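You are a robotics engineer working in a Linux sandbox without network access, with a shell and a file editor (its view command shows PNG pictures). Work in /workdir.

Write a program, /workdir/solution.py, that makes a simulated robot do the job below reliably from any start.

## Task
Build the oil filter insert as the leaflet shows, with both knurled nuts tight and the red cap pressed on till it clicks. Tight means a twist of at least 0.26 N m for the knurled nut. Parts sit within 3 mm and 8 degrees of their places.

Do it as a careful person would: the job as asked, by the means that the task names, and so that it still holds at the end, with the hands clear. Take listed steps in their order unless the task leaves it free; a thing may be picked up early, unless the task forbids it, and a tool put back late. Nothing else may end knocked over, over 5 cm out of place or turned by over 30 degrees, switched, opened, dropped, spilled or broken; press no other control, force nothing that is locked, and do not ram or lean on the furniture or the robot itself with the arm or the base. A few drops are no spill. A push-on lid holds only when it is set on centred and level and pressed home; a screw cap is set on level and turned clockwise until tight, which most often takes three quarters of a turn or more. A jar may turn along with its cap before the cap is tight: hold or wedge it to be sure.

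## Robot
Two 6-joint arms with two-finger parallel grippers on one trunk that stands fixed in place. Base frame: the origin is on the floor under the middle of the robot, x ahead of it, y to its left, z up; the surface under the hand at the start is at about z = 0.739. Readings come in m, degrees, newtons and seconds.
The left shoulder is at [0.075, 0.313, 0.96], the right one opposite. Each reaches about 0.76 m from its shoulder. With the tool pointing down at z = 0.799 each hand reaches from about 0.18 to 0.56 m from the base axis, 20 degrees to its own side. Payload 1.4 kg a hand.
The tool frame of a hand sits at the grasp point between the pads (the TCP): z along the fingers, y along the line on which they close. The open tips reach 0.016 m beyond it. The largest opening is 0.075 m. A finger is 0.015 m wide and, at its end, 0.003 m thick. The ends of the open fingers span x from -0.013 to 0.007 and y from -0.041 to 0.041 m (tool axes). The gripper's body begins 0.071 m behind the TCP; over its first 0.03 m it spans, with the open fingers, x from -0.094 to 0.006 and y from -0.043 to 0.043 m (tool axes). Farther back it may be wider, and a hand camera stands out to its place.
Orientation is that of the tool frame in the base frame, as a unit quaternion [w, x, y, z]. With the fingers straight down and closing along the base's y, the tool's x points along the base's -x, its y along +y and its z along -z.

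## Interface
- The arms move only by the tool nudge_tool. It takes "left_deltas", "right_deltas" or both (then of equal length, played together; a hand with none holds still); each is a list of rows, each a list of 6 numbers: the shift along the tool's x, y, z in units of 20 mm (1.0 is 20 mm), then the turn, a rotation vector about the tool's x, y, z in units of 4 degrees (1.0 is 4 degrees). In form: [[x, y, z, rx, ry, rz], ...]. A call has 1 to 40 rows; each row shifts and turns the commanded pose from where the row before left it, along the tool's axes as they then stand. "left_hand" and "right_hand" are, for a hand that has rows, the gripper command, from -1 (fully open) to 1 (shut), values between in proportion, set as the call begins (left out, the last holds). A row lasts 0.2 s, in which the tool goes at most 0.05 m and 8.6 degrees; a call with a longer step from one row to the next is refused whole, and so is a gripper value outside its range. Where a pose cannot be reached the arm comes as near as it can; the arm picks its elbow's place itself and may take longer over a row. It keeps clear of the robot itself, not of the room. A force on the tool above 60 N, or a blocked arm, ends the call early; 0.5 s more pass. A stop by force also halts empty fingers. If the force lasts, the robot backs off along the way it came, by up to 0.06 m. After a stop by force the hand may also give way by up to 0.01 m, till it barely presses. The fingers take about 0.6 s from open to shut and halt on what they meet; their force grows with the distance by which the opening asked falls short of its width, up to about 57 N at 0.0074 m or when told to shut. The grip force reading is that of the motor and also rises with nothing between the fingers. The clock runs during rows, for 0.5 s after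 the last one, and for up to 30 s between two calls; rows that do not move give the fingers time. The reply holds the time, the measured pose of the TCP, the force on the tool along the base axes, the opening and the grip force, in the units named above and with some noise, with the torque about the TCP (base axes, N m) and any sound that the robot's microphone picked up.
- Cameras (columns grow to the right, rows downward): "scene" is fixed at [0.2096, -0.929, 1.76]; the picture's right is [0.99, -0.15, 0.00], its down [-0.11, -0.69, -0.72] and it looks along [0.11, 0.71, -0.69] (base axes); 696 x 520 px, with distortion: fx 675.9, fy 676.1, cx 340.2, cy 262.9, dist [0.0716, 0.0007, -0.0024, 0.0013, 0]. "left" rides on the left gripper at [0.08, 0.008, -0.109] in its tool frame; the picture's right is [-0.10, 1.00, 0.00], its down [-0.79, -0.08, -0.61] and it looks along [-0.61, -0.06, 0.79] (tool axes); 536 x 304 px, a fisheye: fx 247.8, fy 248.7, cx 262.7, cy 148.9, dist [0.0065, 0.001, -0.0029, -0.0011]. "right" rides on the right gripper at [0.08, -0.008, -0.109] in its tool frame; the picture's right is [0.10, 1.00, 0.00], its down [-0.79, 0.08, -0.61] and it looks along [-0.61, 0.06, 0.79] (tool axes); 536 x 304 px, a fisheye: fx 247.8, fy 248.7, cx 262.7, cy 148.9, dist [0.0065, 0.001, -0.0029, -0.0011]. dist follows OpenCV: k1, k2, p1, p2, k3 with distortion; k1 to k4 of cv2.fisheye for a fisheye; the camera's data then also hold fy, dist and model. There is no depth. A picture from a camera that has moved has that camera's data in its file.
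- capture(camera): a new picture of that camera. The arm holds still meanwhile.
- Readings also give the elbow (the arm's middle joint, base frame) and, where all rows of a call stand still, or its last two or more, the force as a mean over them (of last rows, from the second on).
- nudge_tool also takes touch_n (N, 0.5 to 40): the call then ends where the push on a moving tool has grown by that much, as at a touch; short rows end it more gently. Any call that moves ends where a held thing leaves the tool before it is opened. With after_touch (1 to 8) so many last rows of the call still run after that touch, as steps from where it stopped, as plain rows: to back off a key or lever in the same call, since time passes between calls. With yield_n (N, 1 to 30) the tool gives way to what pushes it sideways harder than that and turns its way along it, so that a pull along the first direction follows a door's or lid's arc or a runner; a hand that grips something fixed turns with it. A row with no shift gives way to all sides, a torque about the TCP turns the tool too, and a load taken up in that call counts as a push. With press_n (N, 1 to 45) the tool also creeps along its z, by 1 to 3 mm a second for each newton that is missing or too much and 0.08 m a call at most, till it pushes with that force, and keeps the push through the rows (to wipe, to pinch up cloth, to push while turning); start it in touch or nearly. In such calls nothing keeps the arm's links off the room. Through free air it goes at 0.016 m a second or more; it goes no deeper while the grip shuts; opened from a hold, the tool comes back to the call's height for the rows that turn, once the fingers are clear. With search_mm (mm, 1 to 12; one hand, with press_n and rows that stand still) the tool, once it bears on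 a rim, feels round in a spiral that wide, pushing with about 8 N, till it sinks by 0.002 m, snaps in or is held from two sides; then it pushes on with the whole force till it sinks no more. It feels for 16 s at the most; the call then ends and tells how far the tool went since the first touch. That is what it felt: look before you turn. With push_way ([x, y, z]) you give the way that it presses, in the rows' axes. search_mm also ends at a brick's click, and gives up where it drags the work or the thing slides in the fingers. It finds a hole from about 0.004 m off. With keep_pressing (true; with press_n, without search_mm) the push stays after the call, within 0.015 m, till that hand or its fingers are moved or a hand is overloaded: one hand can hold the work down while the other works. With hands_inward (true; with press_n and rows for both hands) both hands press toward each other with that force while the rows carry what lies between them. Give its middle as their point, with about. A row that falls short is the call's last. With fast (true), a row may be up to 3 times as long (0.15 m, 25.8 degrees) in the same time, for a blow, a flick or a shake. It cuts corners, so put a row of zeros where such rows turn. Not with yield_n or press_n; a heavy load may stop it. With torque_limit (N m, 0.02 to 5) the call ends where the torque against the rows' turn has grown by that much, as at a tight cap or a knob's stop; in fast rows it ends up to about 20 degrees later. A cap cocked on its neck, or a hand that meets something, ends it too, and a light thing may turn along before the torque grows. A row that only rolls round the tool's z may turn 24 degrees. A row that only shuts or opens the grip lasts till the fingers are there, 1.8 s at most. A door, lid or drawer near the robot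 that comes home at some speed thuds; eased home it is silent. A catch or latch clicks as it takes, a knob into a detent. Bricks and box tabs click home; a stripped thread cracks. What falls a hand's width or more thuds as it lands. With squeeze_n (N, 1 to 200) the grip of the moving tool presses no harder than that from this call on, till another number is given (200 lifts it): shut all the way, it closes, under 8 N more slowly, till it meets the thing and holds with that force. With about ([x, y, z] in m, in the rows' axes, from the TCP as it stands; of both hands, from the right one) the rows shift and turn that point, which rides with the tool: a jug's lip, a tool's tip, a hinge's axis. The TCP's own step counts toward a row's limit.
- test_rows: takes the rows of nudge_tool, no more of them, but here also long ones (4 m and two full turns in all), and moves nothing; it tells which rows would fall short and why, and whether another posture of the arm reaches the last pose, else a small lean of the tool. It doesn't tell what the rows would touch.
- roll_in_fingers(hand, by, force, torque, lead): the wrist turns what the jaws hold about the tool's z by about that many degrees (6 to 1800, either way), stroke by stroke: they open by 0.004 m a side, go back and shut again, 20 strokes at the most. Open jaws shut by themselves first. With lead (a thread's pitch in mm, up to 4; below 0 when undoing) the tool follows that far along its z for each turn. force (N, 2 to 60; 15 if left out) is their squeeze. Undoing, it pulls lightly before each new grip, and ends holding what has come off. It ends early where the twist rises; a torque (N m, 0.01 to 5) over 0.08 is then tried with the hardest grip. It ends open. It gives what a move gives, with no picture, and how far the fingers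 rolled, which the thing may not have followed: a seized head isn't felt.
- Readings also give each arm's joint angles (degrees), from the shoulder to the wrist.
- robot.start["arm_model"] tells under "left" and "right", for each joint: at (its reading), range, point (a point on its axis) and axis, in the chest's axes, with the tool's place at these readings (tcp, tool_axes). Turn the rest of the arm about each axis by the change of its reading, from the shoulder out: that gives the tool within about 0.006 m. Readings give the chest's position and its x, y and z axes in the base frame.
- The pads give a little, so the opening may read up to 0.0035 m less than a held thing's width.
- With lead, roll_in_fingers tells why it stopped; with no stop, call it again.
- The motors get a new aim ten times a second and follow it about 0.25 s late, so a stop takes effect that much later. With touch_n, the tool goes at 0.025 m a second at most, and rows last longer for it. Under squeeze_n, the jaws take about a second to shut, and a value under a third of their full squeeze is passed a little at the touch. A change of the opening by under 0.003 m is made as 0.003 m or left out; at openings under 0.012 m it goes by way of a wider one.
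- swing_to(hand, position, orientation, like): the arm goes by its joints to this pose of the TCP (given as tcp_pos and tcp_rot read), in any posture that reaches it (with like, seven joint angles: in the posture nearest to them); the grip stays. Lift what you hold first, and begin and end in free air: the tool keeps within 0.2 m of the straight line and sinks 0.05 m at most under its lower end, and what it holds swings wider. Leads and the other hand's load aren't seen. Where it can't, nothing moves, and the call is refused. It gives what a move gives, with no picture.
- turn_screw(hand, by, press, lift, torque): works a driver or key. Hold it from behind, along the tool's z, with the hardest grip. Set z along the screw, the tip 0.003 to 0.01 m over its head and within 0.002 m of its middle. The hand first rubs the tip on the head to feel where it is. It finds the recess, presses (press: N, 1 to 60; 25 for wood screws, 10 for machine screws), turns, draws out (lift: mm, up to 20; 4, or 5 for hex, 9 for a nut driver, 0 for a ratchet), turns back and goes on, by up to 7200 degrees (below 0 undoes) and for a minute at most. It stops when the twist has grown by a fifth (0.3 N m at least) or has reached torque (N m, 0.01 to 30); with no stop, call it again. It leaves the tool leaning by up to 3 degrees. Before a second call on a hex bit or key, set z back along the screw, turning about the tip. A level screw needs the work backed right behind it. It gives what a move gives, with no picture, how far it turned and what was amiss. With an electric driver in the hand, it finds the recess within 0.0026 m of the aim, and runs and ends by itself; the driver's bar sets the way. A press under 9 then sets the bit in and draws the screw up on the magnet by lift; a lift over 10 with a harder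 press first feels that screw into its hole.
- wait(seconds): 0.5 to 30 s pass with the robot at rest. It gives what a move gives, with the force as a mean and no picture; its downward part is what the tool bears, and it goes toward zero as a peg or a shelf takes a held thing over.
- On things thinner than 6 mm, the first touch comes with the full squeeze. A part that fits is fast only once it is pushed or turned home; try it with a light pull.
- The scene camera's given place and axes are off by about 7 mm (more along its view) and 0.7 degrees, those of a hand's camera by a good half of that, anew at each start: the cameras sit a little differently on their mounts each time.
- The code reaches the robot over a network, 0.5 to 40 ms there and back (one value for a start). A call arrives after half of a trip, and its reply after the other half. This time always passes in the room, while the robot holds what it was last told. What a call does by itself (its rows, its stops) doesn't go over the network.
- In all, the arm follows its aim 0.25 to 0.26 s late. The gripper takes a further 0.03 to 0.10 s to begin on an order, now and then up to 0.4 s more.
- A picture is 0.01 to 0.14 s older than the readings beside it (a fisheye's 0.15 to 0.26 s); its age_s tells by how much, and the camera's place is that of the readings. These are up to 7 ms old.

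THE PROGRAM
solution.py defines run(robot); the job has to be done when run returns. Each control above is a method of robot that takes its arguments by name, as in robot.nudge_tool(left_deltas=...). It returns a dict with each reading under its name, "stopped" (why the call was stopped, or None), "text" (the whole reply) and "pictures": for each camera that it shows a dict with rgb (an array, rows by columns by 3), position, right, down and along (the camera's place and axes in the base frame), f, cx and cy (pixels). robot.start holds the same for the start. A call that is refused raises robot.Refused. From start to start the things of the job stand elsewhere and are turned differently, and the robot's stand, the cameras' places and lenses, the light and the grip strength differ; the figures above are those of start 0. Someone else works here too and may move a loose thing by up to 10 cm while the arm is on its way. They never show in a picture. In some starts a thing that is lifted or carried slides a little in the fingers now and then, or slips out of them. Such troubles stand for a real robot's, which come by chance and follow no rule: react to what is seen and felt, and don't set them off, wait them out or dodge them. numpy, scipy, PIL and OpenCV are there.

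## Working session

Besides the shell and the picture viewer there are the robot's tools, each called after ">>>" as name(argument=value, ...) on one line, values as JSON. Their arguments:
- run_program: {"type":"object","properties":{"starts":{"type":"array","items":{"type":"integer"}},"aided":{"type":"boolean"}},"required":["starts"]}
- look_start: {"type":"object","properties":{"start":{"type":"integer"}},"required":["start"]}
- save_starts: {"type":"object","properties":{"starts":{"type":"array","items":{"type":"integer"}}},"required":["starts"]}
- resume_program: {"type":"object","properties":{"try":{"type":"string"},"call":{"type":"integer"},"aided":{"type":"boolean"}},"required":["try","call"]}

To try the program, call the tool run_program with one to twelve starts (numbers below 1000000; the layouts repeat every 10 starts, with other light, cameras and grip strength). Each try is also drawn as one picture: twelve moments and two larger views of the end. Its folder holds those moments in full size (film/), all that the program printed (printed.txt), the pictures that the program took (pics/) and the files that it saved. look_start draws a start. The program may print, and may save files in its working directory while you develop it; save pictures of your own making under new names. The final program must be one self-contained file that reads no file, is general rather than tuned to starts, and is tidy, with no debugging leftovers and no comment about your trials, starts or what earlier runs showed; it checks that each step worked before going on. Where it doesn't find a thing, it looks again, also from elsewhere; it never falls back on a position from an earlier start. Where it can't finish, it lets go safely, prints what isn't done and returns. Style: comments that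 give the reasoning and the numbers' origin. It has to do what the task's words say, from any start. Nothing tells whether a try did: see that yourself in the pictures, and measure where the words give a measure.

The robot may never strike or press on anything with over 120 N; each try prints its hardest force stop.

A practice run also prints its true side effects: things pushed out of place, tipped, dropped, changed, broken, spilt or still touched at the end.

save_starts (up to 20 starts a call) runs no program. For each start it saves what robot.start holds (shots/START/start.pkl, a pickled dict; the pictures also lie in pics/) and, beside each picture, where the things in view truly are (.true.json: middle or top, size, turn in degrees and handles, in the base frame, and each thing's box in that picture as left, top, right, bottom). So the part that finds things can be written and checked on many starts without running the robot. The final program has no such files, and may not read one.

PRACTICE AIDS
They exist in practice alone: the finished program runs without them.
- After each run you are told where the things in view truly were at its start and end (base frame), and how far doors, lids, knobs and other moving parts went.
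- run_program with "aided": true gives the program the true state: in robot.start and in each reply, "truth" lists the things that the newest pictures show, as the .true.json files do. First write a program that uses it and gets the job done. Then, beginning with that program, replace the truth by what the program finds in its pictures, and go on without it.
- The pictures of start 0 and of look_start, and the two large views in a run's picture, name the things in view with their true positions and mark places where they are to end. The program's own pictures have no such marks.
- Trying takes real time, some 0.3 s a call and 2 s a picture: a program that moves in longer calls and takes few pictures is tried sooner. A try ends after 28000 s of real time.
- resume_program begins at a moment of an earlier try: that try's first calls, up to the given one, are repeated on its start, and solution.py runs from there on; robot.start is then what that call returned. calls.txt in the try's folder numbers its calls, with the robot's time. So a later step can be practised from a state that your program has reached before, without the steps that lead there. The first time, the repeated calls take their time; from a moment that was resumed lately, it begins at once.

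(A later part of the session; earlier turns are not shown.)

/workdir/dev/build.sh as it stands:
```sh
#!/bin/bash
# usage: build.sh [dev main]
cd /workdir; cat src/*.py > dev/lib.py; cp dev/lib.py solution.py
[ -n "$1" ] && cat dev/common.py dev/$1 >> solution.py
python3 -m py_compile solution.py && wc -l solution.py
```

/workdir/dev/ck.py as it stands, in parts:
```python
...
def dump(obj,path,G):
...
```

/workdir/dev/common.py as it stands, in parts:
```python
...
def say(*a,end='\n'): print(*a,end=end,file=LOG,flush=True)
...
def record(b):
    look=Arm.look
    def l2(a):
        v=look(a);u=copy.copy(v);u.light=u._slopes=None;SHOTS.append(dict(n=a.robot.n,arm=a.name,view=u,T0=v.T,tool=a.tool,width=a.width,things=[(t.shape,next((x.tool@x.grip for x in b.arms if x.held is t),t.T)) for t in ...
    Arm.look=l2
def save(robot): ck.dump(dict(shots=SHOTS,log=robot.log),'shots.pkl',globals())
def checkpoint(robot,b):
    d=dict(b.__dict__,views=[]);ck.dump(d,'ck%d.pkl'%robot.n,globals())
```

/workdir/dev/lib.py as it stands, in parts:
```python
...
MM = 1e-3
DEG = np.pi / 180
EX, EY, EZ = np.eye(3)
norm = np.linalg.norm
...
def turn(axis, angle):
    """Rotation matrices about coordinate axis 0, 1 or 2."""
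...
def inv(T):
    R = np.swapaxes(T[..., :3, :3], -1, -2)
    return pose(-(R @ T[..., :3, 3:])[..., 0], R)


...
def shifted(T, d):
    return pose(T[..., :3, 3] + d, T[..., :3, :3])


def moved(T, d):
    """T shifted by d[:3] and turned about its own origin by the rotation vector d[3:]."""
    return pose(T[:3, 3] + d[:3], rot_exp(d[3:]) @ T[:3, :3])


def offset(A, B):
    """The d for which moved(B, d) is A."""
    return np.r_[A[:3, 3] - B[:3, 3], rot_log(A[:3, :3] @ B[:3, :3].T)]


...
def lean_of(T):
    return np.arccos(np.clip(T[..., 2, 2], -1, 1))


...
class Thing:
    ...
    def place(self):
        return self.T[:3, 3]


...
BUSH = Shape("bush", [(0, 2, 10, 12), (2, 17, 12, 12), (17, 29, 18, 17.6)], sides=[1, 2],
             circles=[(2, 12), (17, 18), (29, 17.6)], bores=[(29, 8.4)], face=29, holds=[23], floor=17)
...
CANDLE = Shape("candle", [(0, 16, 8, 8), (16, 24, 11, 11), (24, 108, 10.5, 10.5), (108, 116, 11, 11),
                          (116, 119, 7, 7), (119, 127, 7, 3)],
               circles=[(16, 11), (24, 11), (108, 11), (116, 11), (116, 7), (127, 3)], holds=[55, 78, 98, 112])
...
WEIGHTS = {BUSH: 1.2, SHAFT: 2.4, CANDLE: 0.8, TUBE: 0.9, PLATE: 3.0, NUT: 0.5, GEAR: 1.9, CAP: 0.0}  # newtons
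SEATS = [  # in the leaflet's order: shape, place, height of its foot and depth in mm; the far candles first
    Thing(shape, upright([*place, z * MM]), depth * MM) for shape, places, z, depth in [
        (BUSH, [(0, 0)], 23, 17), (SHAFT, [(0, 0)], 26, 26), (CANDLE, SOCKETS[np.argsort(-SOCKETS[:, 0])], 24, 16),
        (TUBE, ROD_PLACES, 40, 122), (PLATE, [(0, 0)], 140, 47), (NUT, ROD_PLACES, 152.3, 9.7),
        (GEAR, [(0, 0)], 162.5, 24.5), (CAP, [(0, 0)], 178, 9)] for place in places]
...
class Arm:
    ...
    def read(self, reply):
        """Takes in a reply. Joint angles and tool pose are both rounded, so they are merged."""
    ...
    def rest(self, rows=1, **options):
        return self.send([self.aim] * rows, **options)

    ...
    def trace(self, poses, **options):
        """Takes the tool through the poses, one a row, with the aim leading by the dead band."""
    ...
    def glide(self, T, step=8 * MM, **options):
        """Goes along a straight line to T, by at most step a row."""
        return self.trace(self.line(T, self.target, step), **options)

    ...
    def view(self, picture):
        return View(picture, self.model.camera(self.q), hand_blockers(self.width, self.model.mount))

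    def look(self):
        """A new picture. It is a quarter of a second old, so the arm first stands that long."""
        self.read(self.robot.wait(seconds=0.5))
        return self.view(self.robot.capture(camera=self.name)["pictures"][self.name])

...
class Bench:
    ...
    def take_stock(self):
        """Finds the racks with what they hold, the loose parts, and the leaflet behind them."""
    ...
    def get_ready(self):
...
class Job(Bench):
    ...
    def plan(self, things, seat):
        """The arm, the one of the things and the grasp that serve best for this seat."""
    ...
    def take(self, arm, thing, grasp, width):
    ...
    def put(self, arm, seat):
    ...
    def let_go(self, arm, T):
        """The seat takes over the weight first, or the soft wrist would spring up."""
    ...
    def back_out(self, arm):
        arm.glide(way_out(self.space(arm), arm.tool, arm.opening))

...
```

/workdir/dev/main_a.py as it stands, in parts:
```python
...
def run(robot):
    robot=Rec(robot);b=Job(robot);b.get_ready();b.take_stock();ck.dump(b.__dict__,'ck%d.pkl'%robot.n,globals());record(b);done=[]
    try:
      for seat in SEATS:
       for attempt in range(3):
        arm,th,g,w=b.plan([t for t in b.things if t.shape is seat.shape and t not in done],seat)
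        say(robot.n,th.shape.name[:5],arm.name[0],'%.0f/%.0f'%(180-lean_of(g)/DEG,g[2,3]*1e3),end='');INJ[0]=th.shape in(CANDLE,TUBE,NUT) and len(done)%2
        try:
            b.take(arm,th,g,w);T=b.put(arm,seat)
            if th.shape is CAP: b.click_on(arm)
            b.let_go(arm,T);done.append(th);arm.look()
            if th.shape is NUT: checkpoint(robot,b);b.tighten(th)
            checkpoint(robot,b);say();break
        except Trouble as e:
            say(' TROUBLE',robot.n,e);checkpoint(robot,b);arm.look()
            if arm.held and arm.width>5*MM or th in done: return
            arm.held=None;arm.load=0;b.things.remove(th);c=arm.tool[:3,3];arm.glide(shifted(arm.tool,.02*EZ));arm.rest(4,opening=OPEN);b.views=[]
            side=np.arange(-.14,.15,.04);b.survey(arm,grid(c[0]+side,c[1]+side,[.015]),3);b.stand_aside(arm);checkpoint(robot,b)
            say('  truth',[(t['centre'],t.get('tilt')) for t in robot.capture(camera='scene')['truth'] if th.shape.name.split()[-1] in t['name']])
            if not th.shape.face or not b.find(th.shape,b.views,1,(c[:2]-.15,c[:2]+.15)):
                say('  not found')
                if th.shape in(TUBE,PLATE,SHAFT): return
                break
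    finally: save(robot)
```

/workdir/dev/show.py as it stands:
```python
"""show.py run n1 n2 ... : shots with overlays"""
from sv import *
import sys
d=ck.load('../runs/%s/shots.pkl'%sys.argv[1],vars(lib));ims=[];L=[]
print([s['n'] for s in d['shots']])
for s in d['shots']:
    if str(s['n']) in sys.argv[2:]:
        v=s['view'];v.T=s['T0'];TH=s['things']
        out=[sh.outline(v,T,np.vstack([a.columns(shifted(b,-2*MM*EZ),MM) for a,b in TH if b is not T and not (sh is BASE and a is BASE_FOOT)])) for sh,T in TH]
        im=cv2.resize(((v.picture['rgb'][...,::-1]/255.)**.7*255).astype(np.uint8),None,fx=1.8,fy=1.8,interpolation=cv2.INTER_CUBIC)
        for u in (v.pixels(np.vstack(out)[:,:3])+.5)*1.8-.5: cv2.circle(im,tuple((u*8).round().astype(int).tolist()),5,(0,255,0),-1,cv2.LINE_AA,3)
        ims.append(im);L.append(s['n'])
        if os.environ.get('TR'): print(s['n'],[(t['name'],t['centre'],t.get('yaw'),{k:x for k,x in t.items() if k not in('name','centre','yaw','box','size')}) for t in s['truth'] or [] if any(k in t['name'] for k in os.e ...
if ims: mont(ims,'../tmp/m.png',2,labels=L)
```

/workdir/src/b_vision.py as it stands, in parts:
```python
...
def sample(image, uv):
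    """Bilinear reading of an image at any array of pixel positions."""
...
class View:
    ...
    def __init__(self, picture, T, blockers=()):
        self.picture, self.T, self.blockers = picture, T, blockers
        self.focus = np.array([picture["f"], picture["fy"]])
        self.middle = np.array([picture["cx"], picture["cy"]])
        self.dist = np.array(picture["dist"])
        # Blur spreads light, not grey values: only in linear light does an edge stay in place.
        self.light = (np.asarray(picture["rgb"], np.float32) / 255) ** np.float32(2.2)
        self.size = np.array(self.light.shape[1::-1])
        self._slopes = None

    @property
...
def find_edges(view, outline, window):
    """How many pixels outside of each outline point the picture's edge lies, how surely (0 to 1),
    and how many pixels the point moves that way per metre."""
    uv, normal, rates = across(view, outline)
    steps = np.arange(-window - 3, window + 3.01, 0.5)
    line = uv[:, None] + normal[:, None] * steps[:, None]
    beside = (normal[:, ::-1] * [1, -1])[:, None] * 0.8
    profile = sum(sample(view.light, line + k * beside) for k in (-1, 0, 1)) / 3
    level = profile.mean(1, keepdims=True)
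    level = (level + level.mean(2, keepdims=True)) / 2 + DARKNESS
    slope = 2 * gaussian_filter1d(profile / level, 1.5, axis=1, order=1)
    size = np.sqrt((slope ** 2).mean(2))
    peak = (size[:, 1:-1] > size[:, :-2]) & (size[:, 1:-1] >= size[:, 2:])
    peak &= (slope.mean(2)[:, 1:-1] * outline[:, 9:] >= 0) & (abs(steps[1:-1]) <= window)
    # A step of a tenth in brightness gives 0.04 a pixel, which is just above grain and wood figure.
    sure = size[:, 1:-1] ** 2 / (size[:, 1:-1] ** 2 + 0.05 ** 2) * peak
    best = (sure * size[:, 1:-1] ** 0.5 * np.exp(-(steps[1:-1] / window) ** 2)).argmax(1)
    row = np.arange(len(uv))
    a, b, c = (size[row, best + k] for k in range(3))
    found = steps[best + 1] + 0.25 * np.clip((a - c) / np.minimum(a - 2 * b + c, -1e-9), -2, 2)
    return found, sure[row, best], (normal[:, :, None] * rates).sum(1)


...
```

```bash
cd /workdir && cat > dev/main_c.py <<'E'
def run(robot):
    rng=np.random.default_rng(0);h='left' if robot.start['left_width']<.025 else 'right'
    def N(rows,g): return robot.nudge_tool(**{h+'_deltas':rows,h+'_hand':g})
    def T(tag):
        r=robot.capture(camera=h);print(tag,r.get('clock'),r.get(h+'_ft_force'),[(t['centre'],t['yaw'],t.get('tilt'),t.get('foot_top_z')) for t in r['truth'] if 'r candle' in t['name'] and norm(np.array(t['centre'][:2])-[.432,.187])<.035])
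    Z=[[0]*6];robot.wait(seconds=.7);T('held')
    a=N(Z,1-2*30.9/75);print(a['clock'],a['stopped'])
    for k in range(11): T(k);time.sleep(.08)
E
dev/build.sh main_c.py
```

```text
1610 solution.py
```

>>> resume_program(try="022_start13", call=301, aided=true)

```text
start 13: the program ran to its end; ended at 617 s after 14 calls; force stops 0; side effects: cf candle on the floor; picture: runs/026_start13/film.png
truly, at the start (base frame, m): filter candle middle [0.373, 0.377, 0.802], turned -79.0 degrees; filter candle middle [0.428, 0.388, 0.802], turned -79.0 degrees; filter candle middle [0.384, 0.322, 0.802], turned -79.0 degrees; filter candle middle [0.439, 0.333, 0.802], turned -79.0 degrees; filter candle middle [0.471, -0.008, 0.802], turned -88.0 degrees; filter candle middle [0.527, -0.006, 0.802], turned -88.0 degrees; filter candle middle [0.474, -0.064, 0.802], turned -88.0 degrees; filter candle middle [0.53, -0.062, 0.802], turned -88.0 degrees; distance tube middle [0.377, 0.578, 0.813], turned -94.0 degrees; distance tube middle [0.368, 0.463, 0.813], turned -94.0 degrees; bronze bush middle [0.527, 0.344, 0.745], turned 39.0 degrees; drive shaft middle [0.372, 0.52, 0.817], turned -94.0 degrees; top plate middle [0.593, -0.191, 0.742], turned 13.0 degrees; gear wheel middle [0.355, -0.099, 0.738], turned -98.0 degrees; retaining cap middle [0.247, 0.508, 0.738], turned -43.0 degrees; knurled nut middle [0.426, -0.25, 0.739], turned -118.0 degrees
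truly, at the end (base frame, m): filter candle middle [0.501, 0.193, 0.818], turned -131.0 degrees; filter candle middle [0.509, 0.096, 0.818], turned -101.0 degrees; filter candle middle [0.507, 0.002, 0.765], turned -24.0 degrees; filter candle middle [0.431, 0.188, 0.818], turned -70.0 degrees; filter candle middle [0.527, -0.008, 0.802], turned -86.0 degrees; filter candle middle [0.473, -0.065, 0.802], turned -87.0 degrees; filter candle middle [0.53, -0.063, 0.802], turned -88.0 degrees; distance tube middle [0.376, 0.578, 0.813], turned -94.0 degrees; distance tube middle [0.368, 0.462, 0.813], turned -94.0 degrees; bronze bush middle [0.47, 0.142, 0.768], turned 12.0 degrees; drive shaft middle [0.469, 0.143, 0.837], turned 173.0 degrees; top plate middle [0.593, -0.191, 0.742], turned 13.0 degrees; gear wheel middle [0.355, -0.099, 0.738], turned -98.0 degrees; retaining cap middle [0.247, 0.508, 0.738], turned -43.0 degrees; knurled nut middle [0.426, -0.25, 0.739], turned -118.0 degrees; knurled nut middle [0.317, 0.148, 0.739], turned 29.0 degrees
held None None [([0.43, 0.188, 0.819], -70.0, 1, [0.755, 0.883])]
616.4 None
0 None None [([0.431, 0.188, 0.818], -70.0, 0, [0.755, 0.882])]
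1 None None [([0.431, 0.188, 0.818], -70.0, 0, [0.755, 0.882])]
2 None None [([0.431, 0.188, 0.818], -70.0, 0, [0.755, 0.882])]
3 None None [([0.431, 0.188, 0.818], -70.0, 0, [0.755, 0.882])]
4 None None [([0.431, 0.188, 0.818], -70.0, 0, [0.755, 0.882])]
5 None None [([0.431, 0.188, 0.818], -70.0, 0, [0.755, 0.882])]
6 None None [([0.431, 0.188, 0.818], -70.0, 0, [0.755, 0.882])]
7 None None [([0.431, 0.188, 0.818], -70.0, 0, [0.755, 0.882])]
8 None None [([0.431, 0.188, 0.818], -70.0, 0, [0.755, 0.882])]
9 None None [([0.431, 0.188, 0.818], -70.0, 0, [0.755, 0.882])]
10 None None [([0.431, 0.188, 0.818], -70.0, 0, [0.755, 0.882])]
```

```bash
cd /workdir && python3 - <<'E'
p='/workdir/src/b_vision.py';t=open(p).read()
t=t.replace('''        # Blur spreads light, not grey values: only in linear light does an edge stay in place.
        self.light = (np.asarray(picture["rgb"], np.float32) / 255) ** np.float32(2.2)
        self.size = np.array(self.light.shape[1::-1])
        self._slopes = None
''','''        self.size = np.array(picture["rgb"].shape[1::-1])
        self._slopes = None

    @property
    def light(self):
        """Blur spreads light, not grey values: only in linear light does an edge stay in place."""
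        return cv2.LUT(np.asarray(self.picture["rgb"], np.uint8), np.float32(np.linspace(0, 1, 256) ** 2.2))
''')
t=t.replace("profile = sum(sample(view.light, line + k * beside) for k in (-1, 0, 1)) / 3","profile = sample(view.light, np.array([line - beside, line, line + beside])).mean(0)")
open(p,'w').write(t)
E
cat > dev/main_d.py <<'E'
def cycles(robot,b,arm,th,T,rng,N):
    nom=T@inv(arm.grip);w=arm.width;op=w+10*MM;key=th.shape.name;where=None
    for k in range(N):
        h=rng.choice([-1,-1,3,7,11])*MM;u=turn(2,rng.uniform(0,2*np.pi))[:,0];off=rng.uniform(1,2.5)*MM
        along=rng.choice([-1.7,0,1.7])*DEG
        G=moved(T,np.r_[u*off,np.cross(EZ,u)*along])
        at=lambda z: shifted(G,z*EZ)@inv(arm.grip)
        arm.load=WEIGHTS[th.shape] if h>0 else 0
        R=[arm.trace([at(max(h,7*MM)),at(max(h,7*MM)),at(max(h,3*MM)),at(h)])];pos=offset(arm.carried,T)
        R+=[arm.rest(12,opening=op),arm.reply.get('heard')];arm.load=0
        R+=[arm.glide(nom),arm.reply.get('heard')]
        tr=[t for t in robot.capture(camera=arm.name)['truth'] if key in t['name'] and 'holder' not in t['name']]
        if where is None: where=np.array(min(tr,key=lambda t:norm(t['centre'][:2]-arm.read_pose[:2,3]+ERR[arm.name]))['centre']);ERR[arm.name]=arm.read_pose[:2,3]-where[:2]
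        tr=[t for t in tr if norm(t['centre']-where)<.006]
        try: R+=[arm.rest(4,opening=0)]
        except Trouble: R+=['lost']
        if abs(arm.width-w)>1.5*MM: R+=['width']
        DATA.append(dict(n=robot.n,key=key,seat=T[:3,3],h=h,u=u,off=off,along=along,pos=pos,R=[r for r in R if r],tr=tr,k=k));pickle.dump(DATA,open('data.pkl','wb'))
        if 'width' in R: break
    arm.held=None;arm.load=0;th.T=T;arm.rest(4,opening=op);b.back_out(arm)
DATA=[];ERR=dict(left=np.zeros(2),right=np.zeros(2))
def run(robot):
    robot=Rec(robot);b=Job(robot);b.get_ready();b.take_stock();b.views=[];checkpoint(robot,b);record(b);done=[];rng=np.random.default_rng(int(time.time()*1e3))
    try:
      for seat in SEATS[:10]:
        try:
            arm,th,g,w=b.plan([t for t in b.things if t.shape is seat.shape and t not in done],seat);done.append(th)
            say(robot.n,th.shape.name[:5],arm.name[0],'%.0f/%.0f'%(180-lean_of(g)/DEG,g[2,3]*1e3),end='')
            b.take(arm,th,g,w);T=b.put(arm,seat)
            if th.shape is BUSH: b.let_go(arm,T)
            else: cycles(robot,b,arm,th,T,rng,20)
            say();checkpoint(robot,b)
        except Trouble as e:
            say(' TROUBLE',robot.n,e);checkpoint(robot,b);arm.look()
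            say('  truth',[(t['centre'],t.get('tilt')) for t in robot.capture(camera='scene')['truth'] if th.shape.name.split()[-1] in t['name'] and (t.get('tilt') or th.shape is not CANDLE)])
            arm.held=None;arm.load=0;arm.rest(4,opening=40*MM);arm.glide(shifted(arm.tool,.04*EZ))
    finally: save(robot)
E
dev/build.sh main_d.py; cd dev; python3 show.py 022_start13 217 | cut -c1-100
```

```text
1642 solution.py
[106, 114, 117, 120, 134, 137, 145, 148, 163, 166, 174, 177, 190, 193, 201, 204, 217, 220, 228, 231,
```

```bash
cd /workdir && python3 - <<'E'
p='/workdir/dev/main_d.py';t=open(p).read()
a=t.index("        if where is None");b=t.index("        try: R+=")
t=t[:a]+"""        if not C0 and tr: C0.append(np.array(tr[0]['centre'][:2]))
        tr=[t for t in tr if C0 and norm(t['centre'][:2]-C0[0]-T[:2,3])<.015]
"""+t[b:]
t=t.replace("ERR=dict(left=np.zeros(2),right=np.zeros(2))","C0=[]")
open(p,'w').write(t)
E
dev/build.sh main_d.py
```

```text
1642 solution.py
```

>>> run_program(starts=[20,21,22,23,24,25,26,27,28,29], aided=true)

```text
start 20: the program crashed; ended at 245 s after 106 calls; force stops 0; side effects: none; picture: runs/027_start20/film.png
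truly, at the start (base frame, m): filter candle middle [0.41, 0.287, 0.811], turned -86.0 degrees; filter candle middle [0.465, 0.291, 0.811], turned -86.0 degrees; filter candle middle [0.414, 0.231, 0.811], turned -86.0 degrees; filter candle middle [0.47, 0.235, 0.811], turned -86.0 degrees; filter candle middle [0.38, -0.123, 0.811], turned -89.0 degrees; filter candle middle [0.436, -0.122, 0.811], turned -89.0 degrees; filter candle middle [0.381, -0.179, 0.811], turned -89.0 degrees; filter candle middle [0.437, -0.178, 0.811], turned -89.0 degrees; distance tube middle [0.312, 0.464, 0.821], turned -84.0 degrees; distance tube middle [0.324, 0.348, 0.821], turned -84.0 degrees; bronze bush middle [0.312, 0.239, 0.754], turned -147.0 degrees; drive shaft middle [0.318, 0.406, 0.826], turned -84.0 degrees; top plate middle [0.48, -0.3, 0.75], turned -93.0 degrees; gear wheel middle [0.312, 0.013, 0.746], turned 176.0 degrees; retaining cap middle [0.409, 0.397, 0.747], turned -70.0 degrees; knurled nut middle [0.315, -0.076, 0.747], turned -8.0 degrees
truly, at the end (base frame, m): filter candle middle [0.41, 0.287, 0.811], turned -86.0 degrees; filter candle middle [0.465, 0.291, 0.811], turned -86.0 degrees; filter candle middle [0.414, 0.231, 0.811], turned -86.0 degrees; filter candle middle [0.47, 0.235, 0.811], turned -86.0 degrees; filter candle middle [0.38, -0.123, 0.811], turned -89.0 degrees; filter candle middle [0.436, -0.122, 0.811], turned -89.0 degrees; filter candle middle [0.381, -0.179, 0.811], turned -89.0 degrees; filter candle middle [0.437, -0.178, 0.811], turned -89.0 degrees; distance tube middle [0.312, 0.464, 0.821], turned -84.0 degrees; distance tube middle [0.324, 0.348, 0.821], turned -84.0 degrees; bronze bush middle [0.312,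 0.239, 0.754], turned -147.0 degrees; drive shaft middle [0.318, 0.406, 0.826], turned -84.0 degrees; top plate middle [0.48, -0.3, 0.75], turned -93.0 degrees; gear wheel middle [0.312, 0.013, 0.746], turned 176.0 degrees; retaining cap middle [0.409, 0.397, 0.747], turned -70.0 degrees; knurled nut middle [0.315, -0.076, 0.747], turned -8.0 degrees
Traceback (most recent call last):
  File "solution.py", line 1634, in run
    b.take(arm,th,g,w);T=b.put(arm,seat)
    ~~~~~~^^^^^^^^^^^^
  File "solution.py", line 1412, in take
    fit = self.measure(thing, arm.look(), 1.2 * MM)
                              ~~~~~~~~^^
  File "solution.py", line 1601, in l2
    v=look(a);u=copy.copy(v);u.light=u._slopes=None;SHOTS.append(dict(n=a.robot.n,arm=a.name,view=u,T0=v.T,tool=a.tool,width=a.width,things=[(t.shape,next((x.tool@x.grip for x in b.arms if x.held is t),t.T)) for t in b.things],k=b.things.index(a.held) if a.held else None,truth=a.robot.log[-1][3].get('truth')));return v
                             ^^^^^^^
AttributeError: property 'light' of 'View' object has no setter

start 21: the program crashed; ended at 252 s after 111 calls; force stops 0; side effects: none; picture: runs/027_start21/film.png
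truly, at the start (base frame, m): filter candle middle [0.487, 0.209, 0.806], turned -94.0 degrees; filter candle middle [0.543, 0.205, 0.806], turned -94.0 degrees; filter candle middle [0.484, 0.153, 0.806], turned -94.0 degrees; filter candle middle [0.54, 0.149, 0.806], turned -94.0 degrees; filter candle middle [0.498, -0.122, 0.806], turned -103.0 degrees; filter candle middle [0.552, -0.135, 0.806], turned -103.0 degrees; filter candle middle [0.485, -0.177, 0.806], turned -103.0 degrees; filter candle middle [0.54, -0.19, 0.806], turned -103.0 degrees; distance tube middle [0.491, 0.444, 0.816], turned -116.0 degrees; distance tube middle [0.439, 0.34, 0.816], turned -116.0 degrees; bronze bush middle [0.631, 0.158, 0.749], turned -132.0 degrees; drive shaft middle [0.465, 0.392, 0.82], turned -116.0 degrees; top plate middle [0.524, -0.329, 0.745], turned -96.0 degrees; gear wheel middle [0.376, -0.211, 0.741], turned -92.0 degrees; retaining cap middle [0.686, 0.289, 0.742], turned 158.0 degrees; knurled nut middle [0.408, 0.106, 0.742], turned -160.0 degrees
truly, at the end (base frame, m): filter candle middle [0.487, 0.209, 0.806], turned -94.0 degrees; filter candle middle [0.543, 0.205, 0.806], turned -94.0 degrees; filter candle middle [0.484, 0.153, 0.806], turned -94.0 degrees; filter candle middle [0.54, 0.149, 0.806], turned -94.0 degrees; filter candle middle [0.498, -0.122, 0.806], turned -103.0 degrees; filter candle middle [0.552, -0.135, 0.806], turned -103.0 degrees; filter candle middle [0.485, -0.177, 0.806], turned -103.0 degrees; filter candle middle [0.54, -0.19, 0.806], turned -103.0 degrees; distance tube middle [0.491, 0.444, 0.816], turned -116.0 degrees; distance tube middle [0.439, 0.34, 0.816], turned -116.0 degrees; bronze bush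 middle [0.631, 0.158, 0.749], turned -132.0 degrees; drive shaft middle [0.465, 0.392, 0.82], turned -116.0 degrees; top plate middle [0.524, -0.329, 0.745], turned -96.0 degrees; gear wheel middle [0.376, -0.211, 0.741], turned -92.0 degrees; retaining cap middle [0.686, 0.289, 0.742], turned 158.0 degrees; knurled nut middle [0.408, 0.106, 0.742], turned -160.0 degrees
Traceback (most recent call last):
  File "solution.py", line 1634, in run
    b.take(arm,th,g,w);T=b.put(arm,seat)
    ~~~~~~^^^^^^^^^^^^
  File "solution.py", line 1412, in take
    fit = self.measure(thing, arm.look(), 1.2 * MM)
                              ~~~~~~~~^^
  File "solution.py", line 1601, in l2
    v=look(a);u=copy.copy(v);u.light=u._slopes=None;SHOTS.append(dict(n=a.robot.n,arm=a.name,view=u,T0=v.T,tool=a.tool,width=a.width,things=[(t.shape,next((x.tool@x.grip for x in b.arms if x.held is t),t.T)) for t in b.things],k=b.things.index(a.held) if a.held else None,truth=a.robot.log[-1][3].get('truth')));return v
                             ^^^^^^^
AttributeError: property 'light' of 'View' object has no setter

start 22: the program crashed; ended at 243 s after 108 calls; force stops 0; side effects: none; picture: runs/027_start22/film.png
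truly, at the start (base frame, m): filter candle middle [0.449, 0.291, 0.804], turned -92.0 degrees; filter candle middle [0.505, 0.288, 0.804], turned -92.0 degrees; filter candle middle [0.447, 0.235, 0.804], turned -92.0 degrees; filter candle middle [0.503, 0.232, 0.804], turned -92.0 degrees; filter candle middle [0.492, -0.105, 0.804], turned -83.0 degrees; filter candle middle [0.548, -0.098, 0.804], turned -83.0 degrees; filter candle middle [0.5, -0.161, 0.804], turned -83.0 degrees; filter candle middle [0.555, -0.154, 0.804], turned -83.0 degrees; distance tube middle [0.525, 0.481, 0.815], turned -101.0 degrees; distance tube middle [0.504, 0.367, 0.815], turned -101.0 degrees; bronze bush middle [0.426, 0.449, 0.747], turned -129.0 degrees; drive shaft middle [0.514, 0.424, 0.819], turned -101.0 degrees; top plate middle [0.529, -0.278, 0.744], turned -88.0 degrees; gear wheel middle [0.393, -0.076, 0.74], turned 79.0 degrees; retaining cap middle [0.583, 0.219, 0.74], turned 79.0 degrees; knurled nut middle [0.527, -0.04, 0.741], turned 82.0 degrees
truly, at the end (base frame, m): filter candle middle [0.449, 0.291, 0.804], turned -92.0 degrees; filter candle middle [0.505, 0.288, 0.804], turned -92.0 degrees; filter candle middle [0.447, 0.235, 0.804], turned -92.0 degrees; filter candle middle [0.503, 0.232, 0.804], turned -92.0 degrees; filter candle middle [0.492, -0.105, 0.804], turned -83.0 degrees; filter candle middle [0.548, -0.098, 0.804], turned -83.0 degrees; filter candle middle [0.5, -0.161, 0.804], turned -83.0 degrees; filter candle middle [0.555, -0.154, 0.804], turned -83.0 degrees; distance tube middle [0.525, 0.481, 0.815], turned -101.0 degrees; distance tube middle [0.504, 0.367, 0.815], turned -101.0 degrees; bronze bush middle [0.426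, 0.449, 0.747], turned -129.0 degrees; drive shaft middle [0.514, 0.424, 0.819], turned -101.0 degrees; top plate middle [0.529, -0.278, 0.744], turned -88.0 degrees; gear wheel middle [0.393, -0.076, 0.74], turned 79.0 degrees; retaining cap middle [0.583, 0.219, 0.74], turned 79.0 degrees; knurled nut middle [0.527, -0.04, 0.741], turned 82.0 degrees
Traceback (most recent call last):
  File "solution.py", line 1634, in run
    b.take(arm,th,g,w);T=b.put(arm,seat)
    ~~~~~~^^^^^^^^^^^^
  File "solution.py", line 1412, in take
    fit = self.measure(thing, arm.look(), 1.2 * MM)
                              ~~~~~~~~^^
  File "solution.py", line 1601, in l2
    v=look(a);u=copy.copy(v);u.light=u._slopes=None;SHOTS.append(dict(n=a.robot.n,arm=a.name,view=u,T0=v.T,tool=a.tool,width=a.width,things=[(t.shape,next((x.tool@x.grip for x in b.arms if x.held is t),t.T)) for t in b.things],k=b.things.index(a.held) if a.held else None,truth=a.robot.log[-1][3].get('truth')));return v
                             ^^^^^^^
AttributeError: property 'light' of 'View' object has no setter

start 23: the program crashed; ended at 256 s after 102 calls; force stops 0; side effects: none; picture: runs/027_start23/film.png
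truly, at the start (base frame, m): filter candle middle [0.373, 0.377, 0.802], turned -79.0 degrees; filter candle middle [0.428, 0.388, 0.802], turned -79.0 degrees; filter candle middle [0.384, 0.322, 0.802], turned -79.0 degrees; filter candle middle [0.439, 0.333, 0.802], turned -79.0 degrees; filter candle middle [0.471, -0.008, 0.802], turned -88.0 degrees; filter candle middle [0.527, -0.006, 0.802], turned -88.0 degrees; filter candle middle [0.474, -0.064, 0.802], turned -88.0 degrees; filter candle middle [0.53, -0.062, 0.802], turned -88.0 degrees; distance tube middle [0.377, 0.578, 0.813], turned -94.0 degrees; distance tube middle [0.368, 0.463, 0.813], turned -94.0 degrees; bronze bush middle [0.527, 0.344, 0.745], turned 39.0 degrees; drive shaft middle [0.372, 0.52, 0.817], turned -94.0 degrees; top plate middle [0.593, -0.191, 0.742], turned 13.0 degrees; gear wheel middle [0.355, -0.099, 0.738], turned -98.0 degrees; retaining cap middle [0.247, 0.508, 0.738], turned -43.0 degrees; knurled nut middle [0.426, -0.25, 0.739], turned -118.0 degrees
truly, at the end (base frame, m): filter candle middle [0.373, 0.377, 0.802], turned -79.0 degrees; filter candle middle [0.428, 0.388, 0.802], turned -79.0 degrees; filter candle middle [0.384, 0.322, 0.802], turned -79.0 degrees; filter candle middle [0.439, 0.333, 0.802], turned -79.0 degrees; filter candle middle [0.471, -0.008, 0.802], turned -88.0 degrees; filter candle middle [0.527, -0.006, 0.802], turned -88.0 degrees; filter candle middle [0.474, -0.064, 0.802], turned -88.0 degrees; filter candle middle [0.53, -0.062, 0.802], turned -88.0 degrees; distance tube middle [0.377, 0.578, 0.813], turned -94.0 degrees; distance tube middle [0.368, 0.463, 0.813], turned -94.0 degrees; bronze bush middle [0.527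, 0.344, 0.745], turned 39.0 degrees; drive shaft middle [0.372, 0.52, 0.817], turned -94.0 degrees; top plate middle [0.593, -0.191, 0.742], turned 13.0 degrees; gear wheel middle [0.355, -0.099, 0.738], turned -98.0 degrees; retaining cap middle [0.247, 0.508, 0.738], turned -43.0 degrees; knurled nut middle [0.426, -0.25, 0.739], turned -118.0 degrees
Traceback (most recent call last):
  File "solution.py", line 1634, in run
    b.take(arm,th,g,w);T=b.put(arm,seat)
    ~~~~~~^^^^^^^^^^^^
  File "solution.py", line 1412, in take
    fit = self.measure(thing, arm.look(), 1.2 * MM)
                              ~~~~~~~~^^
  File "solution.py", line 1601, in l2
    v=look(a);u=copy.copy(v);u.light=u._slopes=None;SHOTS.append(dict(n=a.robot.n,arm=a.name,view=u,T0=v.T,tool=a.tool,width=a.width,things=[(t.shape,next((x.tool@x.grip for x in b.arms if x.held is t),t.T)) for t in b.things],k=b.things.index(a.held) if a.held else None,truth=a.robot.log[-1][3].get('truth')));return v
                             ^^^^^^^
AttributeError: property 'light' of 'View' object has no setter

start 24: the program crashed; ended at 249 s after 102 calls; force stops 0; side effects: none; picture: runs/027_start24/film.png
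truly, at the start (base frame, m): filter candle middle [0.325, 0.239, 0.807], turned -107.0 degrees; filter candle middle [0.378, 0.223, 0.807], turned -107.0 degrees; filter candle middle [0.308, 0.186, 0.807], turned -107.0 degrees; filter candle middle [0.362, 0.169, 0.807], turned -107.0 degrees; filter candle middle [0.452, -0.162, 0.807], turned -92.0 degrees; filter candle middle [0.508, -0.164, 0.807], turned -92.0 degrees; filter candle middle [0.45, -0.218, 0.807], turned -92.0 degrees; filter candle middle [0.506, -0.22, 0.807], turned -92.0 degrees; distance tube middle [0.415, 0.426, 0.818], turned -75.0 degrees; distance tube middle [0.444, 0.314, 0.818], turned -75.0 degrees; bronze bush middle [0.561, 0.118, 0.75], turned -82.0 degrees; drive shaft middle [0.43, 0.37, 0.822], turned -75.0 degrees; top plate middle [0.439, -0.354, 0.747], turned -99.0 degrees; gear wheel middle [0.305, -0.095, 0.743], turned -133.0 degrees; retaining cap middle [0.326, 0.014, 0.743], turned -164.0 degrees; knurled nut middle [0.303, -0.349, 0.744], turned 39.0 degrees
truly, at the end (base frame, m): filter candle middle [0.325, 0.239, 0.807], turned -107.0 degrees; filter candle middle [0.378, 0.223, 0.807], turned -107.0 degrees; filter candle middle [0.308, 0.186, 0.807], turned -107.0 degrees; filter candle middle [0.362, 0.169, 0.807], turned -107.0 degrees; filter candle middle [0.452, -0.162, 0.807], turned -92.0 degrees; filter candle middle [0.508, -0.164, 0.807], turned -92.0 degrees; filter candle middle [0.45, -0.218, 0.807], turned -92.0 degrees; filter candle middle [0.506, -0.22, 0.807], turned -92.0 degrees; distance tube middle [0.415, 0.426, 0.818], turned -75.0 degrees; distance tube middle [0.444, 0.314, 0.818], turned -75.0 degrees; bronze bush middle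 [0.561, 0.118, 0.75], turned -82.0 degrees; drive shaft middle [0.43, 0.37, 0.822], turned -75.0 degrees; top plate middle [0.439, -0.354, 0.747], turned -99.0 degrees; gear wheel middle [0.305, -0.095, 0.743], turned -133.0 degrees; knurled nut middle [0.303, -0.349, 0.744], turned 39.0 degrees; knurled nut middle [0.273, 0.094, 0.744], turned 96.0 degrees
Traceback (most recent call last):
  File "solution.py", line 1634, in run
    b.take(arm,th,g,w);T=b.put(arm,seat)
    ~~~~~~^^^^^^^^^^^^
  File "solution.py", line 1412, in take
    fit = self.measure(thing, arm.look(), 1.2 * MM)
                              ~~~~~~~~^^
  File "solution.py", line 1601, in l2
    v=look(a);u=copy.copy(v);u.light=u._slopes=None;SHOTS.append(dict(n=a.robot.n,arm=a.name,view=u,T0=v.T,tool=a.tool,width=a.width,things=[(t.shape,next((x.tool@x.grip for x in b.arms if x.held is t),t.T)) for t in b.things],k=b.things.index(a.held) if a.held else None,truth=a.robot.log[-1][3].get('truth')));return v
                             ^^^^^^^
AttributeError: property 'light' of 'View' object has no setter

start 25: the program crashed; ended at 242 s after 105 calls; force stops 0; side effects: none; picture: runs/027_start25/film.png
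truly, at the start (base frame, m): filter candle middle [0.449, 0.222, 0.809], turned -86.0 degrees; filter candle middle [0.504, 0.227, 0.809], turned -86.0 degrees; filter candle middle [0.453, 0.167, 0.809], turned -86.0 degrees; filter candle middle [0.509, 0.171, 0.809], turned -86.0 degrees; filter candle middle [0.376, -0.137, 0.809], turned -101.0 degrees; filter candle middle [0.431, -0.148, 0.809], turned -101.0 degrees; filter candle middle [0.365, -0.192, 0.809], turned -101.0 degrees; filter candle middle [0.42, -0.203, 0.809], turned -101.0 degrees; distance tube middle [0.472, 0.423, 0.819], turned -123.0 degrees; distance tube middle [0.408, 0.326, 0.819], turned -123.0 degrees; bronze bush middle [0.608, 0.251, 0.752], turned -173.0 degrees; drive shaft middle [0.44, 0.374, 0.823], turned -123.0 degrees; top plate middle [0.529, -0.34, 0.748], turned 98.0 degrees; gear wheel middle [0.367, 0.057, 0.744], turned 125.0 degrees; retaining cap middle [0.385, 0.173, 0.745], turned -123.0 degrees; knurled nut middle [0.578, 0.191, 0.745], turned 106.0 degrees
truly, at the end (base frame, m): filter candle middle [0.449, 0.222, 0.809], turned -86.0 degrees; filter candle middle [0.504, 0.227, 0.809], turned -86.0 degrees; filter candle middle [0.453, 0.167, 0.809], turned -86.0 degrees; filter candle middle [0.509, 0.171, 0.809], turned -86.0 degrees; filter candle middle [0.376, -0.137, 0.809], turned -101.0 degrees; filter candle middle [0.431, -0.148, 0.809], turned -101.0 degrees; filter candle middle [0.365, -0.192, 0.809], turned -101.0 degrees; filter candle middle [0.42, -0.203, 0.809], turned -101.0 degrees; distance tube middle [0.472, 0.423, 0.819], turned -123.0 degrees; bronze bush middle [0.608, 0.251, 0.752], turned -173.0 degrees; top plate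 middle [0.529, -0.34, 0.748], turned 98.0 degrees; gear wheel middle [0.367, 0.057, 0.744], turned 125.0 degrees; retaining cap middle [0.385, 0.173, 0.745], turned -123.0 degrees; knurled nut middle [0.578, 0.191, 0.745], turned 106.0 degrees; knurled nut middle [0.514, -0.193, 0.745], turned 22.0 degrees; candle holder middle [0.479, 0.197, 0.749], turned -86.0 degrees
Traceback (most recent call last):
  File "solution.py", line 1634, in run
    b.take(arm,th,g,w);T=b.put(arm,seat)
    ~~~~~~^^^^^^^^^^^^
  File "solution.py", line 1412, in take
    fit = self.measure(thing, arm.look(), 1.2 * MM)
                              ~~~~~~~~^^
  File "solution.py", line 1601, in l2
    v=look(a);u=copy.copy(v);u.light=u._slopes=None;SHOTS.append(dict(n=a.robot.n,arm=a.name,view=u,T0=v.T,tool=a.tool,width=a.width,things=[(t.shape,next((x.tool@x.grip for x in b.arms if x.held is t),t.T)) for t in b.things],k=b.things.index(a.held) if a.held else None,truth=a.robot.log[-1][3].get('truth')));return v
                             ^^^^^^^
AttributeError: property 'light' of 'View' object has no setter

start 26: the program crashed; ended at 249 s after 105 calls; force stops 0; side effects: none; picture: runs/027_start26/film.png
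truly, at the start (base frame, m): filter candle middle [0.467, 0.229, 0.809], turned -103.0 degrees; filter candle middle [0.521, 0.216, 0.809], turned -103.0 degrees; filter candle middle [0.454, 0.174, 0.809], turned -103.0 degrees; filter candle middle [0.509, 0.162, 0.809], turned -103.0 degrees; filter candle middle [0.424, -0.158, 0.809], turned -87.0 degrees; filter candle middle [0.48, -0.155, 0.809], turned -87.0 degrees; filter candle middle [0.427, -0.214, 0.809], turned -87.0 degrees; filter candle middle [0.482, -0.211, 0.809], turned -87.0 degrees; distance tube middle [0.567, 0.418, 0.82], turned -94.0 degrees; distance tube middle [0.559, 0.302, 0.82], turned -94.0 degrees; bronze bush middle [0.383, 0.063, 0.752], turned -48.0 degrees; drive shaft middle [0.563, 0.36, 0.824], turned -94.0 degrees; top plate middle [0.616, -0.35, 0.748], turned 3.0 degrees; gear wheel middle [0.385, -0.041, 0.744], turned -11.0 degrees; retaining cap middle [0.467, 0.347, 0.745], turned -15.0 degrees; knurled nut middle [0.456, 0.099, 0.745], turned 171.0 degrees
truly, at the end (base frame, m): filter candle middle [0.467, 0.229, 0.809], turned -103.0 degrees; filter candle middle [0.521, 0.216, 0.809], turned -103.0 degrees; filter candle middle [0.454, 0.174, 0.809], turned -103.0 degrees; filter candle middle [0.509, 0.162, 0.809], turned -103.0 degrees; filter candle middle [0.424, -0.158, 0.809], turned -87.0 degrees; filter candle middle [0.48, -0.155, 0.809], turned -87.0 degrees; filter candle middle [0.427, -0.214, 0.809], turned -87.0 degrees; filter candle middle [0.482, -0.211, 0.809], turned -87.0 degrees; distance tube middle [0.567, 0.418, 0.82], turned -94.0 degrees; distance tube middle [0.559, 0.302, 0.82], turned -94.0 degrees; bronze bush middle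 [0.383, 0.063, 0.752], turned -48.0 degrees; drive shaft middle [0.563, 0.36, 0.824], turned -94.0 degrees; top plate middle [0.616, -0.35, 0.748], turned 3.0 degrees; gear wheel middle [0.385, -0.041, 0.744], turned -11.0 degrees; retaining cap middle [0.467, 0.347, 0.745], turned -15.0 degrees; knurled nut middle [0.456, 0.099, 0.745], turned 171.0 degrees
Traceback (most recent call last):
  File "solution.py", line 1634, in run
    b.take(arm,th,g,w);T=b.put(arm,seat)
    ~~~~~~^^^^^^^^^^^^
  File "solution.py", line 1412, in take
    fit = self.measure(thing, arm.look(), 1.2 * MM)
                              ~~~~~~~~^^
  File "solution.py", line 1601, in l2
    v=look(a);u=copy.copy(v);u.light=u._slopes=None;SHOTS.append(dict(n=a.robot.n,arm=a.name,view=u,T0=v.T,tool=a.tool,width=a.width,things=[(t.shape,next((x.tool@x.grip for x in b.arms if x.held is t),t.T)) for t in b.things],k=b.things.index(a.held) if a.held else None,truth=a.robot.log[-1][3].get('truth')));return v
                             ^^^^^^^
AttributeError: property 'light' of 'View' object has no setter

start 27: the program crashed; ended at 265 s after 111 calls; force stops 0; side effects: none; picture: runs/027_start27/film.png
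truly, at the start (base frame, m): filter candle middle [0.372, 0.3, 0.815], turned -92.0 degrees; filter candle middle [0.428, 0.298, 0.815], turned -92.0 degrees; filter candle middle [0.37, 0.244, 0.815], turned -92.0 degrees; filter candle middle [0.426, 0.242, 0.815], turned -92.0 degrees; filter candle middle [0.489, -0.063, 0.815], turned -73.0 degrees; filter candle middle [0.543, -0.047, 0.815], turned -73.0 degrees; filter candle middle [0.506, -0.117, 0.815], turned -73.0 degrees; filter candle middle [0.56, -0.1, 0.815], turned -73.0 degrees; distance tube middle [0.535, 0.511, 0.825], turned -84.0 degrees; distance tube middle [0.547, 0.396, 0.825], turned -84.0 degrees; bronze bush middle [0.33, 0.011, 0.758], turned 0.0 degrees; drive shaft middle [0.541, 0.454, 0.83], turned -84.0 degrees; top plate middle [0.496, -0.264, 0.754], turned 108.0 degrees; gear wheel middle [0.347, -0.24, 0.75], turned 151.0 degrees; retaining cap middle [0.577, 0.26, 0.751], turned 59.0 degrees; knurled nut middle [0.427, -0.043, 0.751], turned 101.0 degrees
truly, at the end (base frame, m): filter candle middle [0.428, 0.298, 0.815], turned -92.0 degrees; filter candle middle [0.426, 0.242, 0.815], turned -92.0 degrees; filter candle middle [0.489, -0.063, 0.815], turned -73.0 degrees; filter candle middle [0.543, -0.047, 0.815], turned -73.0 degrees; filter candle middle [0.506, -0.117, 0.815], turned -73.0 degrees; filter candle middle [0.56, -0.1, 0.815], turned -73.0 degrees; distance tube middle [0.535, 0.511, 0.825], turned -84.0 degrees; distance tube middle [0.547, 0.396, 0.825], turned -84.0 degrees; bronze bush middle [0.33, 0.011, 0.758], turned 0.0 degrees; drive shaft middle [0.541, 0.454, 0.83], turned -84.0 degrees; top plate middle [0.496, -0.264, 0.754],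 turned 108.0 degrees; gear wheel middle [0.347, -0.24, 0.75], turned 151.0 degrees; retaining cap middle [0.577, 0.26, 0.751], turned 59.0 degrees; knurled nut middle [0.427, -0.043, 0.751], turned 101.0 degrees; knurled nut middle [0.367, -0.107, 0.751], turned 96.0 degrees; candle holder middle [0.524, -0.082, 0.755], turned -73.0 degrees
Traceback (most recent call last):
  File "solution.py", line 1634, in run
    b.take(arm,th,g,w);T=b.put(arm,seat)
    ~~~~~~^^^^^^^^^^^^
  File "solution.py", line 1412, in take
    fit = self.measure(thing, arm.look(), 1.2 * MM)
                              ~~~~~~~~^^
  File "solution.py", line 1601, in l2
    v=look(a);u=copy.copy(v);u.light=u._slopes=None;SHOTS.append(dict(n=a.robot.n,arm=a.name,view=u,T0=v.T,tool=a.tool,width=a.width,things=[(t.shape,next((x.tool@x.grip for x in b.arms if x.held is t),t.T)) for t in b.things],k=b.things.index(a.held) if a.held else None,truth=a.robot.log[-1][3].get('truth')));return v
                             ^^^^^^^
AttributeError: property 'light' of 'View' object has no setter

start 28: the program crashed; ended at 242 s after 108 calls; force stops 0; side effects: none; picture: runs/027_start28/film.png
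truly, at the start (base frame, m): filter candle middle [0.413, 0.223, 0.81], turned -73.0 degrees; filter candle middle [0.467, 0.239, 0.81], turned -73.0 degrees; filter candle middle [0.429, 0.169, 0.81], turned -73.0 degrees; filter candle middle [0.483, 0.185, 0.81], turned -73.0 degrees; filter candle middle [0.418, -0.134, 0.81], turned -87.0 degrees; filter candle middle [0.473, -0.13, 0.81], turned -87.0 degrees; filter candle middle [0.421, -0.189, 0.81], turned -87.0 degrees; filter candle middle [0.477, -0.186, 0.81], turned -87.0 degrees; distance tube middle [0.525, 0.437, 0.821], turned -58.0 degrees; distance tube middle [0.587, 0.338, 0.821], turned -58.0 degrees; bronze bush middle [0.427, 0.379, 0.753], turned 179.0 degrees; drive shaft middle [0.556, 0.388, 0.825], turned -58.0 degrees; top plate middle [0.53, -0.344, 0.749], turned -73.0 degrees; gear wheel middle [0.339, -0.216, 0.745], turned 96.0 degrees; retaining cap middle [0.321, 0.046, 0.746], turned 51.0 degrees; knurled nut middle [0.345, -0.008, 0.746], turned 63.0 degrees
truly, at the end (base frame, m): filter candle middle [0.413, 0.223, 0.81], turned -73.0 degrees; filter candle middle [0.467, 0.239, 0.81], turned -73.0 degrees; filter candle middle [0.429, 0.169, 0.81], turned -73.0 degrees; filter candle middle [0.483, 0.185, 0.81], turned -73.0 degrees; filter candle middle [0.418, -0.134, 0.81], turned -87.0 degrees; filter candle middle [0.473, -0.13, 0.81], turned -87.0 degrees; filter candle middle [0.421, -0.189, 0.81], turned -87.0 degrees; filter candle middle [0.477, -0.186, 0.81], turned -87.0 degrees; distance tube middle [0.525, 0.437, 0.821], turned -58.0 degrees; distance tube middle [0.587, 0.338, 0.821], turned -58.0 degrees; bronze bush middle [0.357, 0.449, 0.753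], turned -179.0 degrees; drive shaft middle [0.556, 0.388, 0.825], turned -58.0 degrees; top plate middle [0.53, -0.344, 0.749], turned -73.0 degrees; gear wheel middle [0.339, -0.216, 0.745], turned 96.0 degrees; retaining cap middle [0.321, 0.046, 0.746], turned 51.0 degrees; knurled nut middle [0.603, -0.192, 0.746], turned 159.0 degrees
Traceback (most recent call last):
  File "solution.py", line 1634, in run
    b.take(arm,th,g,w);T=b.put(arm,seat)
    ~~~~~~^^^^^^^^^^^^
  File "solution.py", line 1412, in take
    fit = self.measure(thing, arm.look(), 1.2 * MM)
                              ~~~~~~~~^^
  File "solution.py", line 1601, in l2
    v=look(a);u=copy.copy(v);u.light=u._slopes=None;SHOTS.append(dict(n=a.robot.n,arm=a.name,view=u,T0=v.T,tool=a.tool,width=a.width,things=[(t.shape,next((x.tool@x.grip for x in b.arms if x.held is t),t.T)) for t in b.things],k=b.things.index(a.held) if a.held else None,truth=a.robot.log[-1][3].get('truth')));return v
                             ^^^^^^^
AttributeError: property 'light' of 'View' object has no setter

start 29: the program crashed; ended at 257 s after 108 calls; force stops 0; side effects: none; picture: runs/027_start29/film.png
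truly, at the start (base frame, m): filter candle middle [0.502, 0.186, 0.812], turned -86.0 degrees; filter candle middle [0.558, 0.19, 0.812], turned -86.0 degrees; filter candle middle [0.506, 0.13, 0.812], turned -86.0 degrees; filter candle middle [0.562, 0.134, 0.812], turned -86.0 degrees; filter candle middle [0.382, -0.18, 0.812], turned -78.0 degrees; filter candle middle [0.437, -0.168, 0.812], turned -78.0 degrees; filter candle middle [0.394, -0.235, 0.812], turned -78.0 degrees; filter candle middle [0.448, -0.223, 0.812], turned -78.0 degrees; distance tube middle [0.493, 0.395, 0.823], turned -54.0 degrees; distance tube middle [0.561, 0.302, 0.823], turned -54.0 degrees; bronze bush middle [0.394, 0.274, 0.755], turned -54.0 degrees; drive shaft middle [0.527, 0.348, 0.827], turned -54.0 degrees; top plate middle [0.648, -0.341, 0.751], turned -169.0 degrees; gear wheel middle [0.503, -0.373, 0.747], turned -107.0 degrees; retaining cap middle [0.446, -0.061, 0.748], turned -177.0 degrees; knurled nut middle [0.482, 0.067, 0.748], turned -161.0 degrees
truly, at the end (base frame, m): filter candle middle [0.502, 0.186, 0.812], turned -86.0 degrees; filter candle middle [0.558, 0.19, 0.812], turned -86.0 degrees; filter candle middle [0.506, 0.13, 0.812], turned -86.0 degrees; filter candle middle [0.562, 0.134, 0.812], turned -86.0 degrees; filter candle middle [0.382, -0.18, 0.812], turned -78.0 degrees; filter candle middle [0.437, -0.168, 0.812], turned -78.0 degrees; filter candle middle [0.394, -0.235, 0.812], turned -78.0 degrees; filter candle middle [0.448, -0.223, 0.812], turned -78.0 degrees; distance tube middle [0.493, 0.395, 0.823], turned -54.0 degrees; distance tube middle [0.561, 0.302, 0.823], turned -54.0 degrees; bronze bush middle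 [0.394, 0.274, 0.755], turned -54.0 degrees; drive shaft middle [0.527, 0.348, 0.827], turned -54.0 degrees; top plate middle [0.648, -0.341, 0.751], turned -169.0 degrees; gear wheel middle [0.503, -0.373, 0.747], turned -107.0 degrees; retaining cap middle [0.446, -0.061, 0.748], turned -177.0 degrees; knurled nut middle [0.482, 0.067, 0.748], turned -161.0 degrees
Traceback (most recent call last):
  File "solution.py", line 1634, in run
    b.take(arm,th,g,w);T=b.put(arm,seat)
    ~~~~~~^^^^^^^^^^^^
  File "solution.py", line 1412, in take
    fit = self.measure(thing, arm.look(), 1.2 * MM)
                              ~~~~~~~~^^
  File "solution.py", line 1601, in l2
    v=look(a);u=copy.copy(v);u.light=u._slopes=None;SHOTS.append(dict(n=a.robot.n,arm=a.name,view=u,T0=v.T,tool=a.tool,width=a.width,things=[(t.shape,next((x.tool@x.grip for x in b.arms if x.held is t),t.T)) for t in b.things],k=b.things.index(a.held) if a.held else None,truth=a.robot.log[-1][3].get('truth')));return v
                             ^^^^^^^
AttributeError: property 'light' of 'View' object has no setter
```

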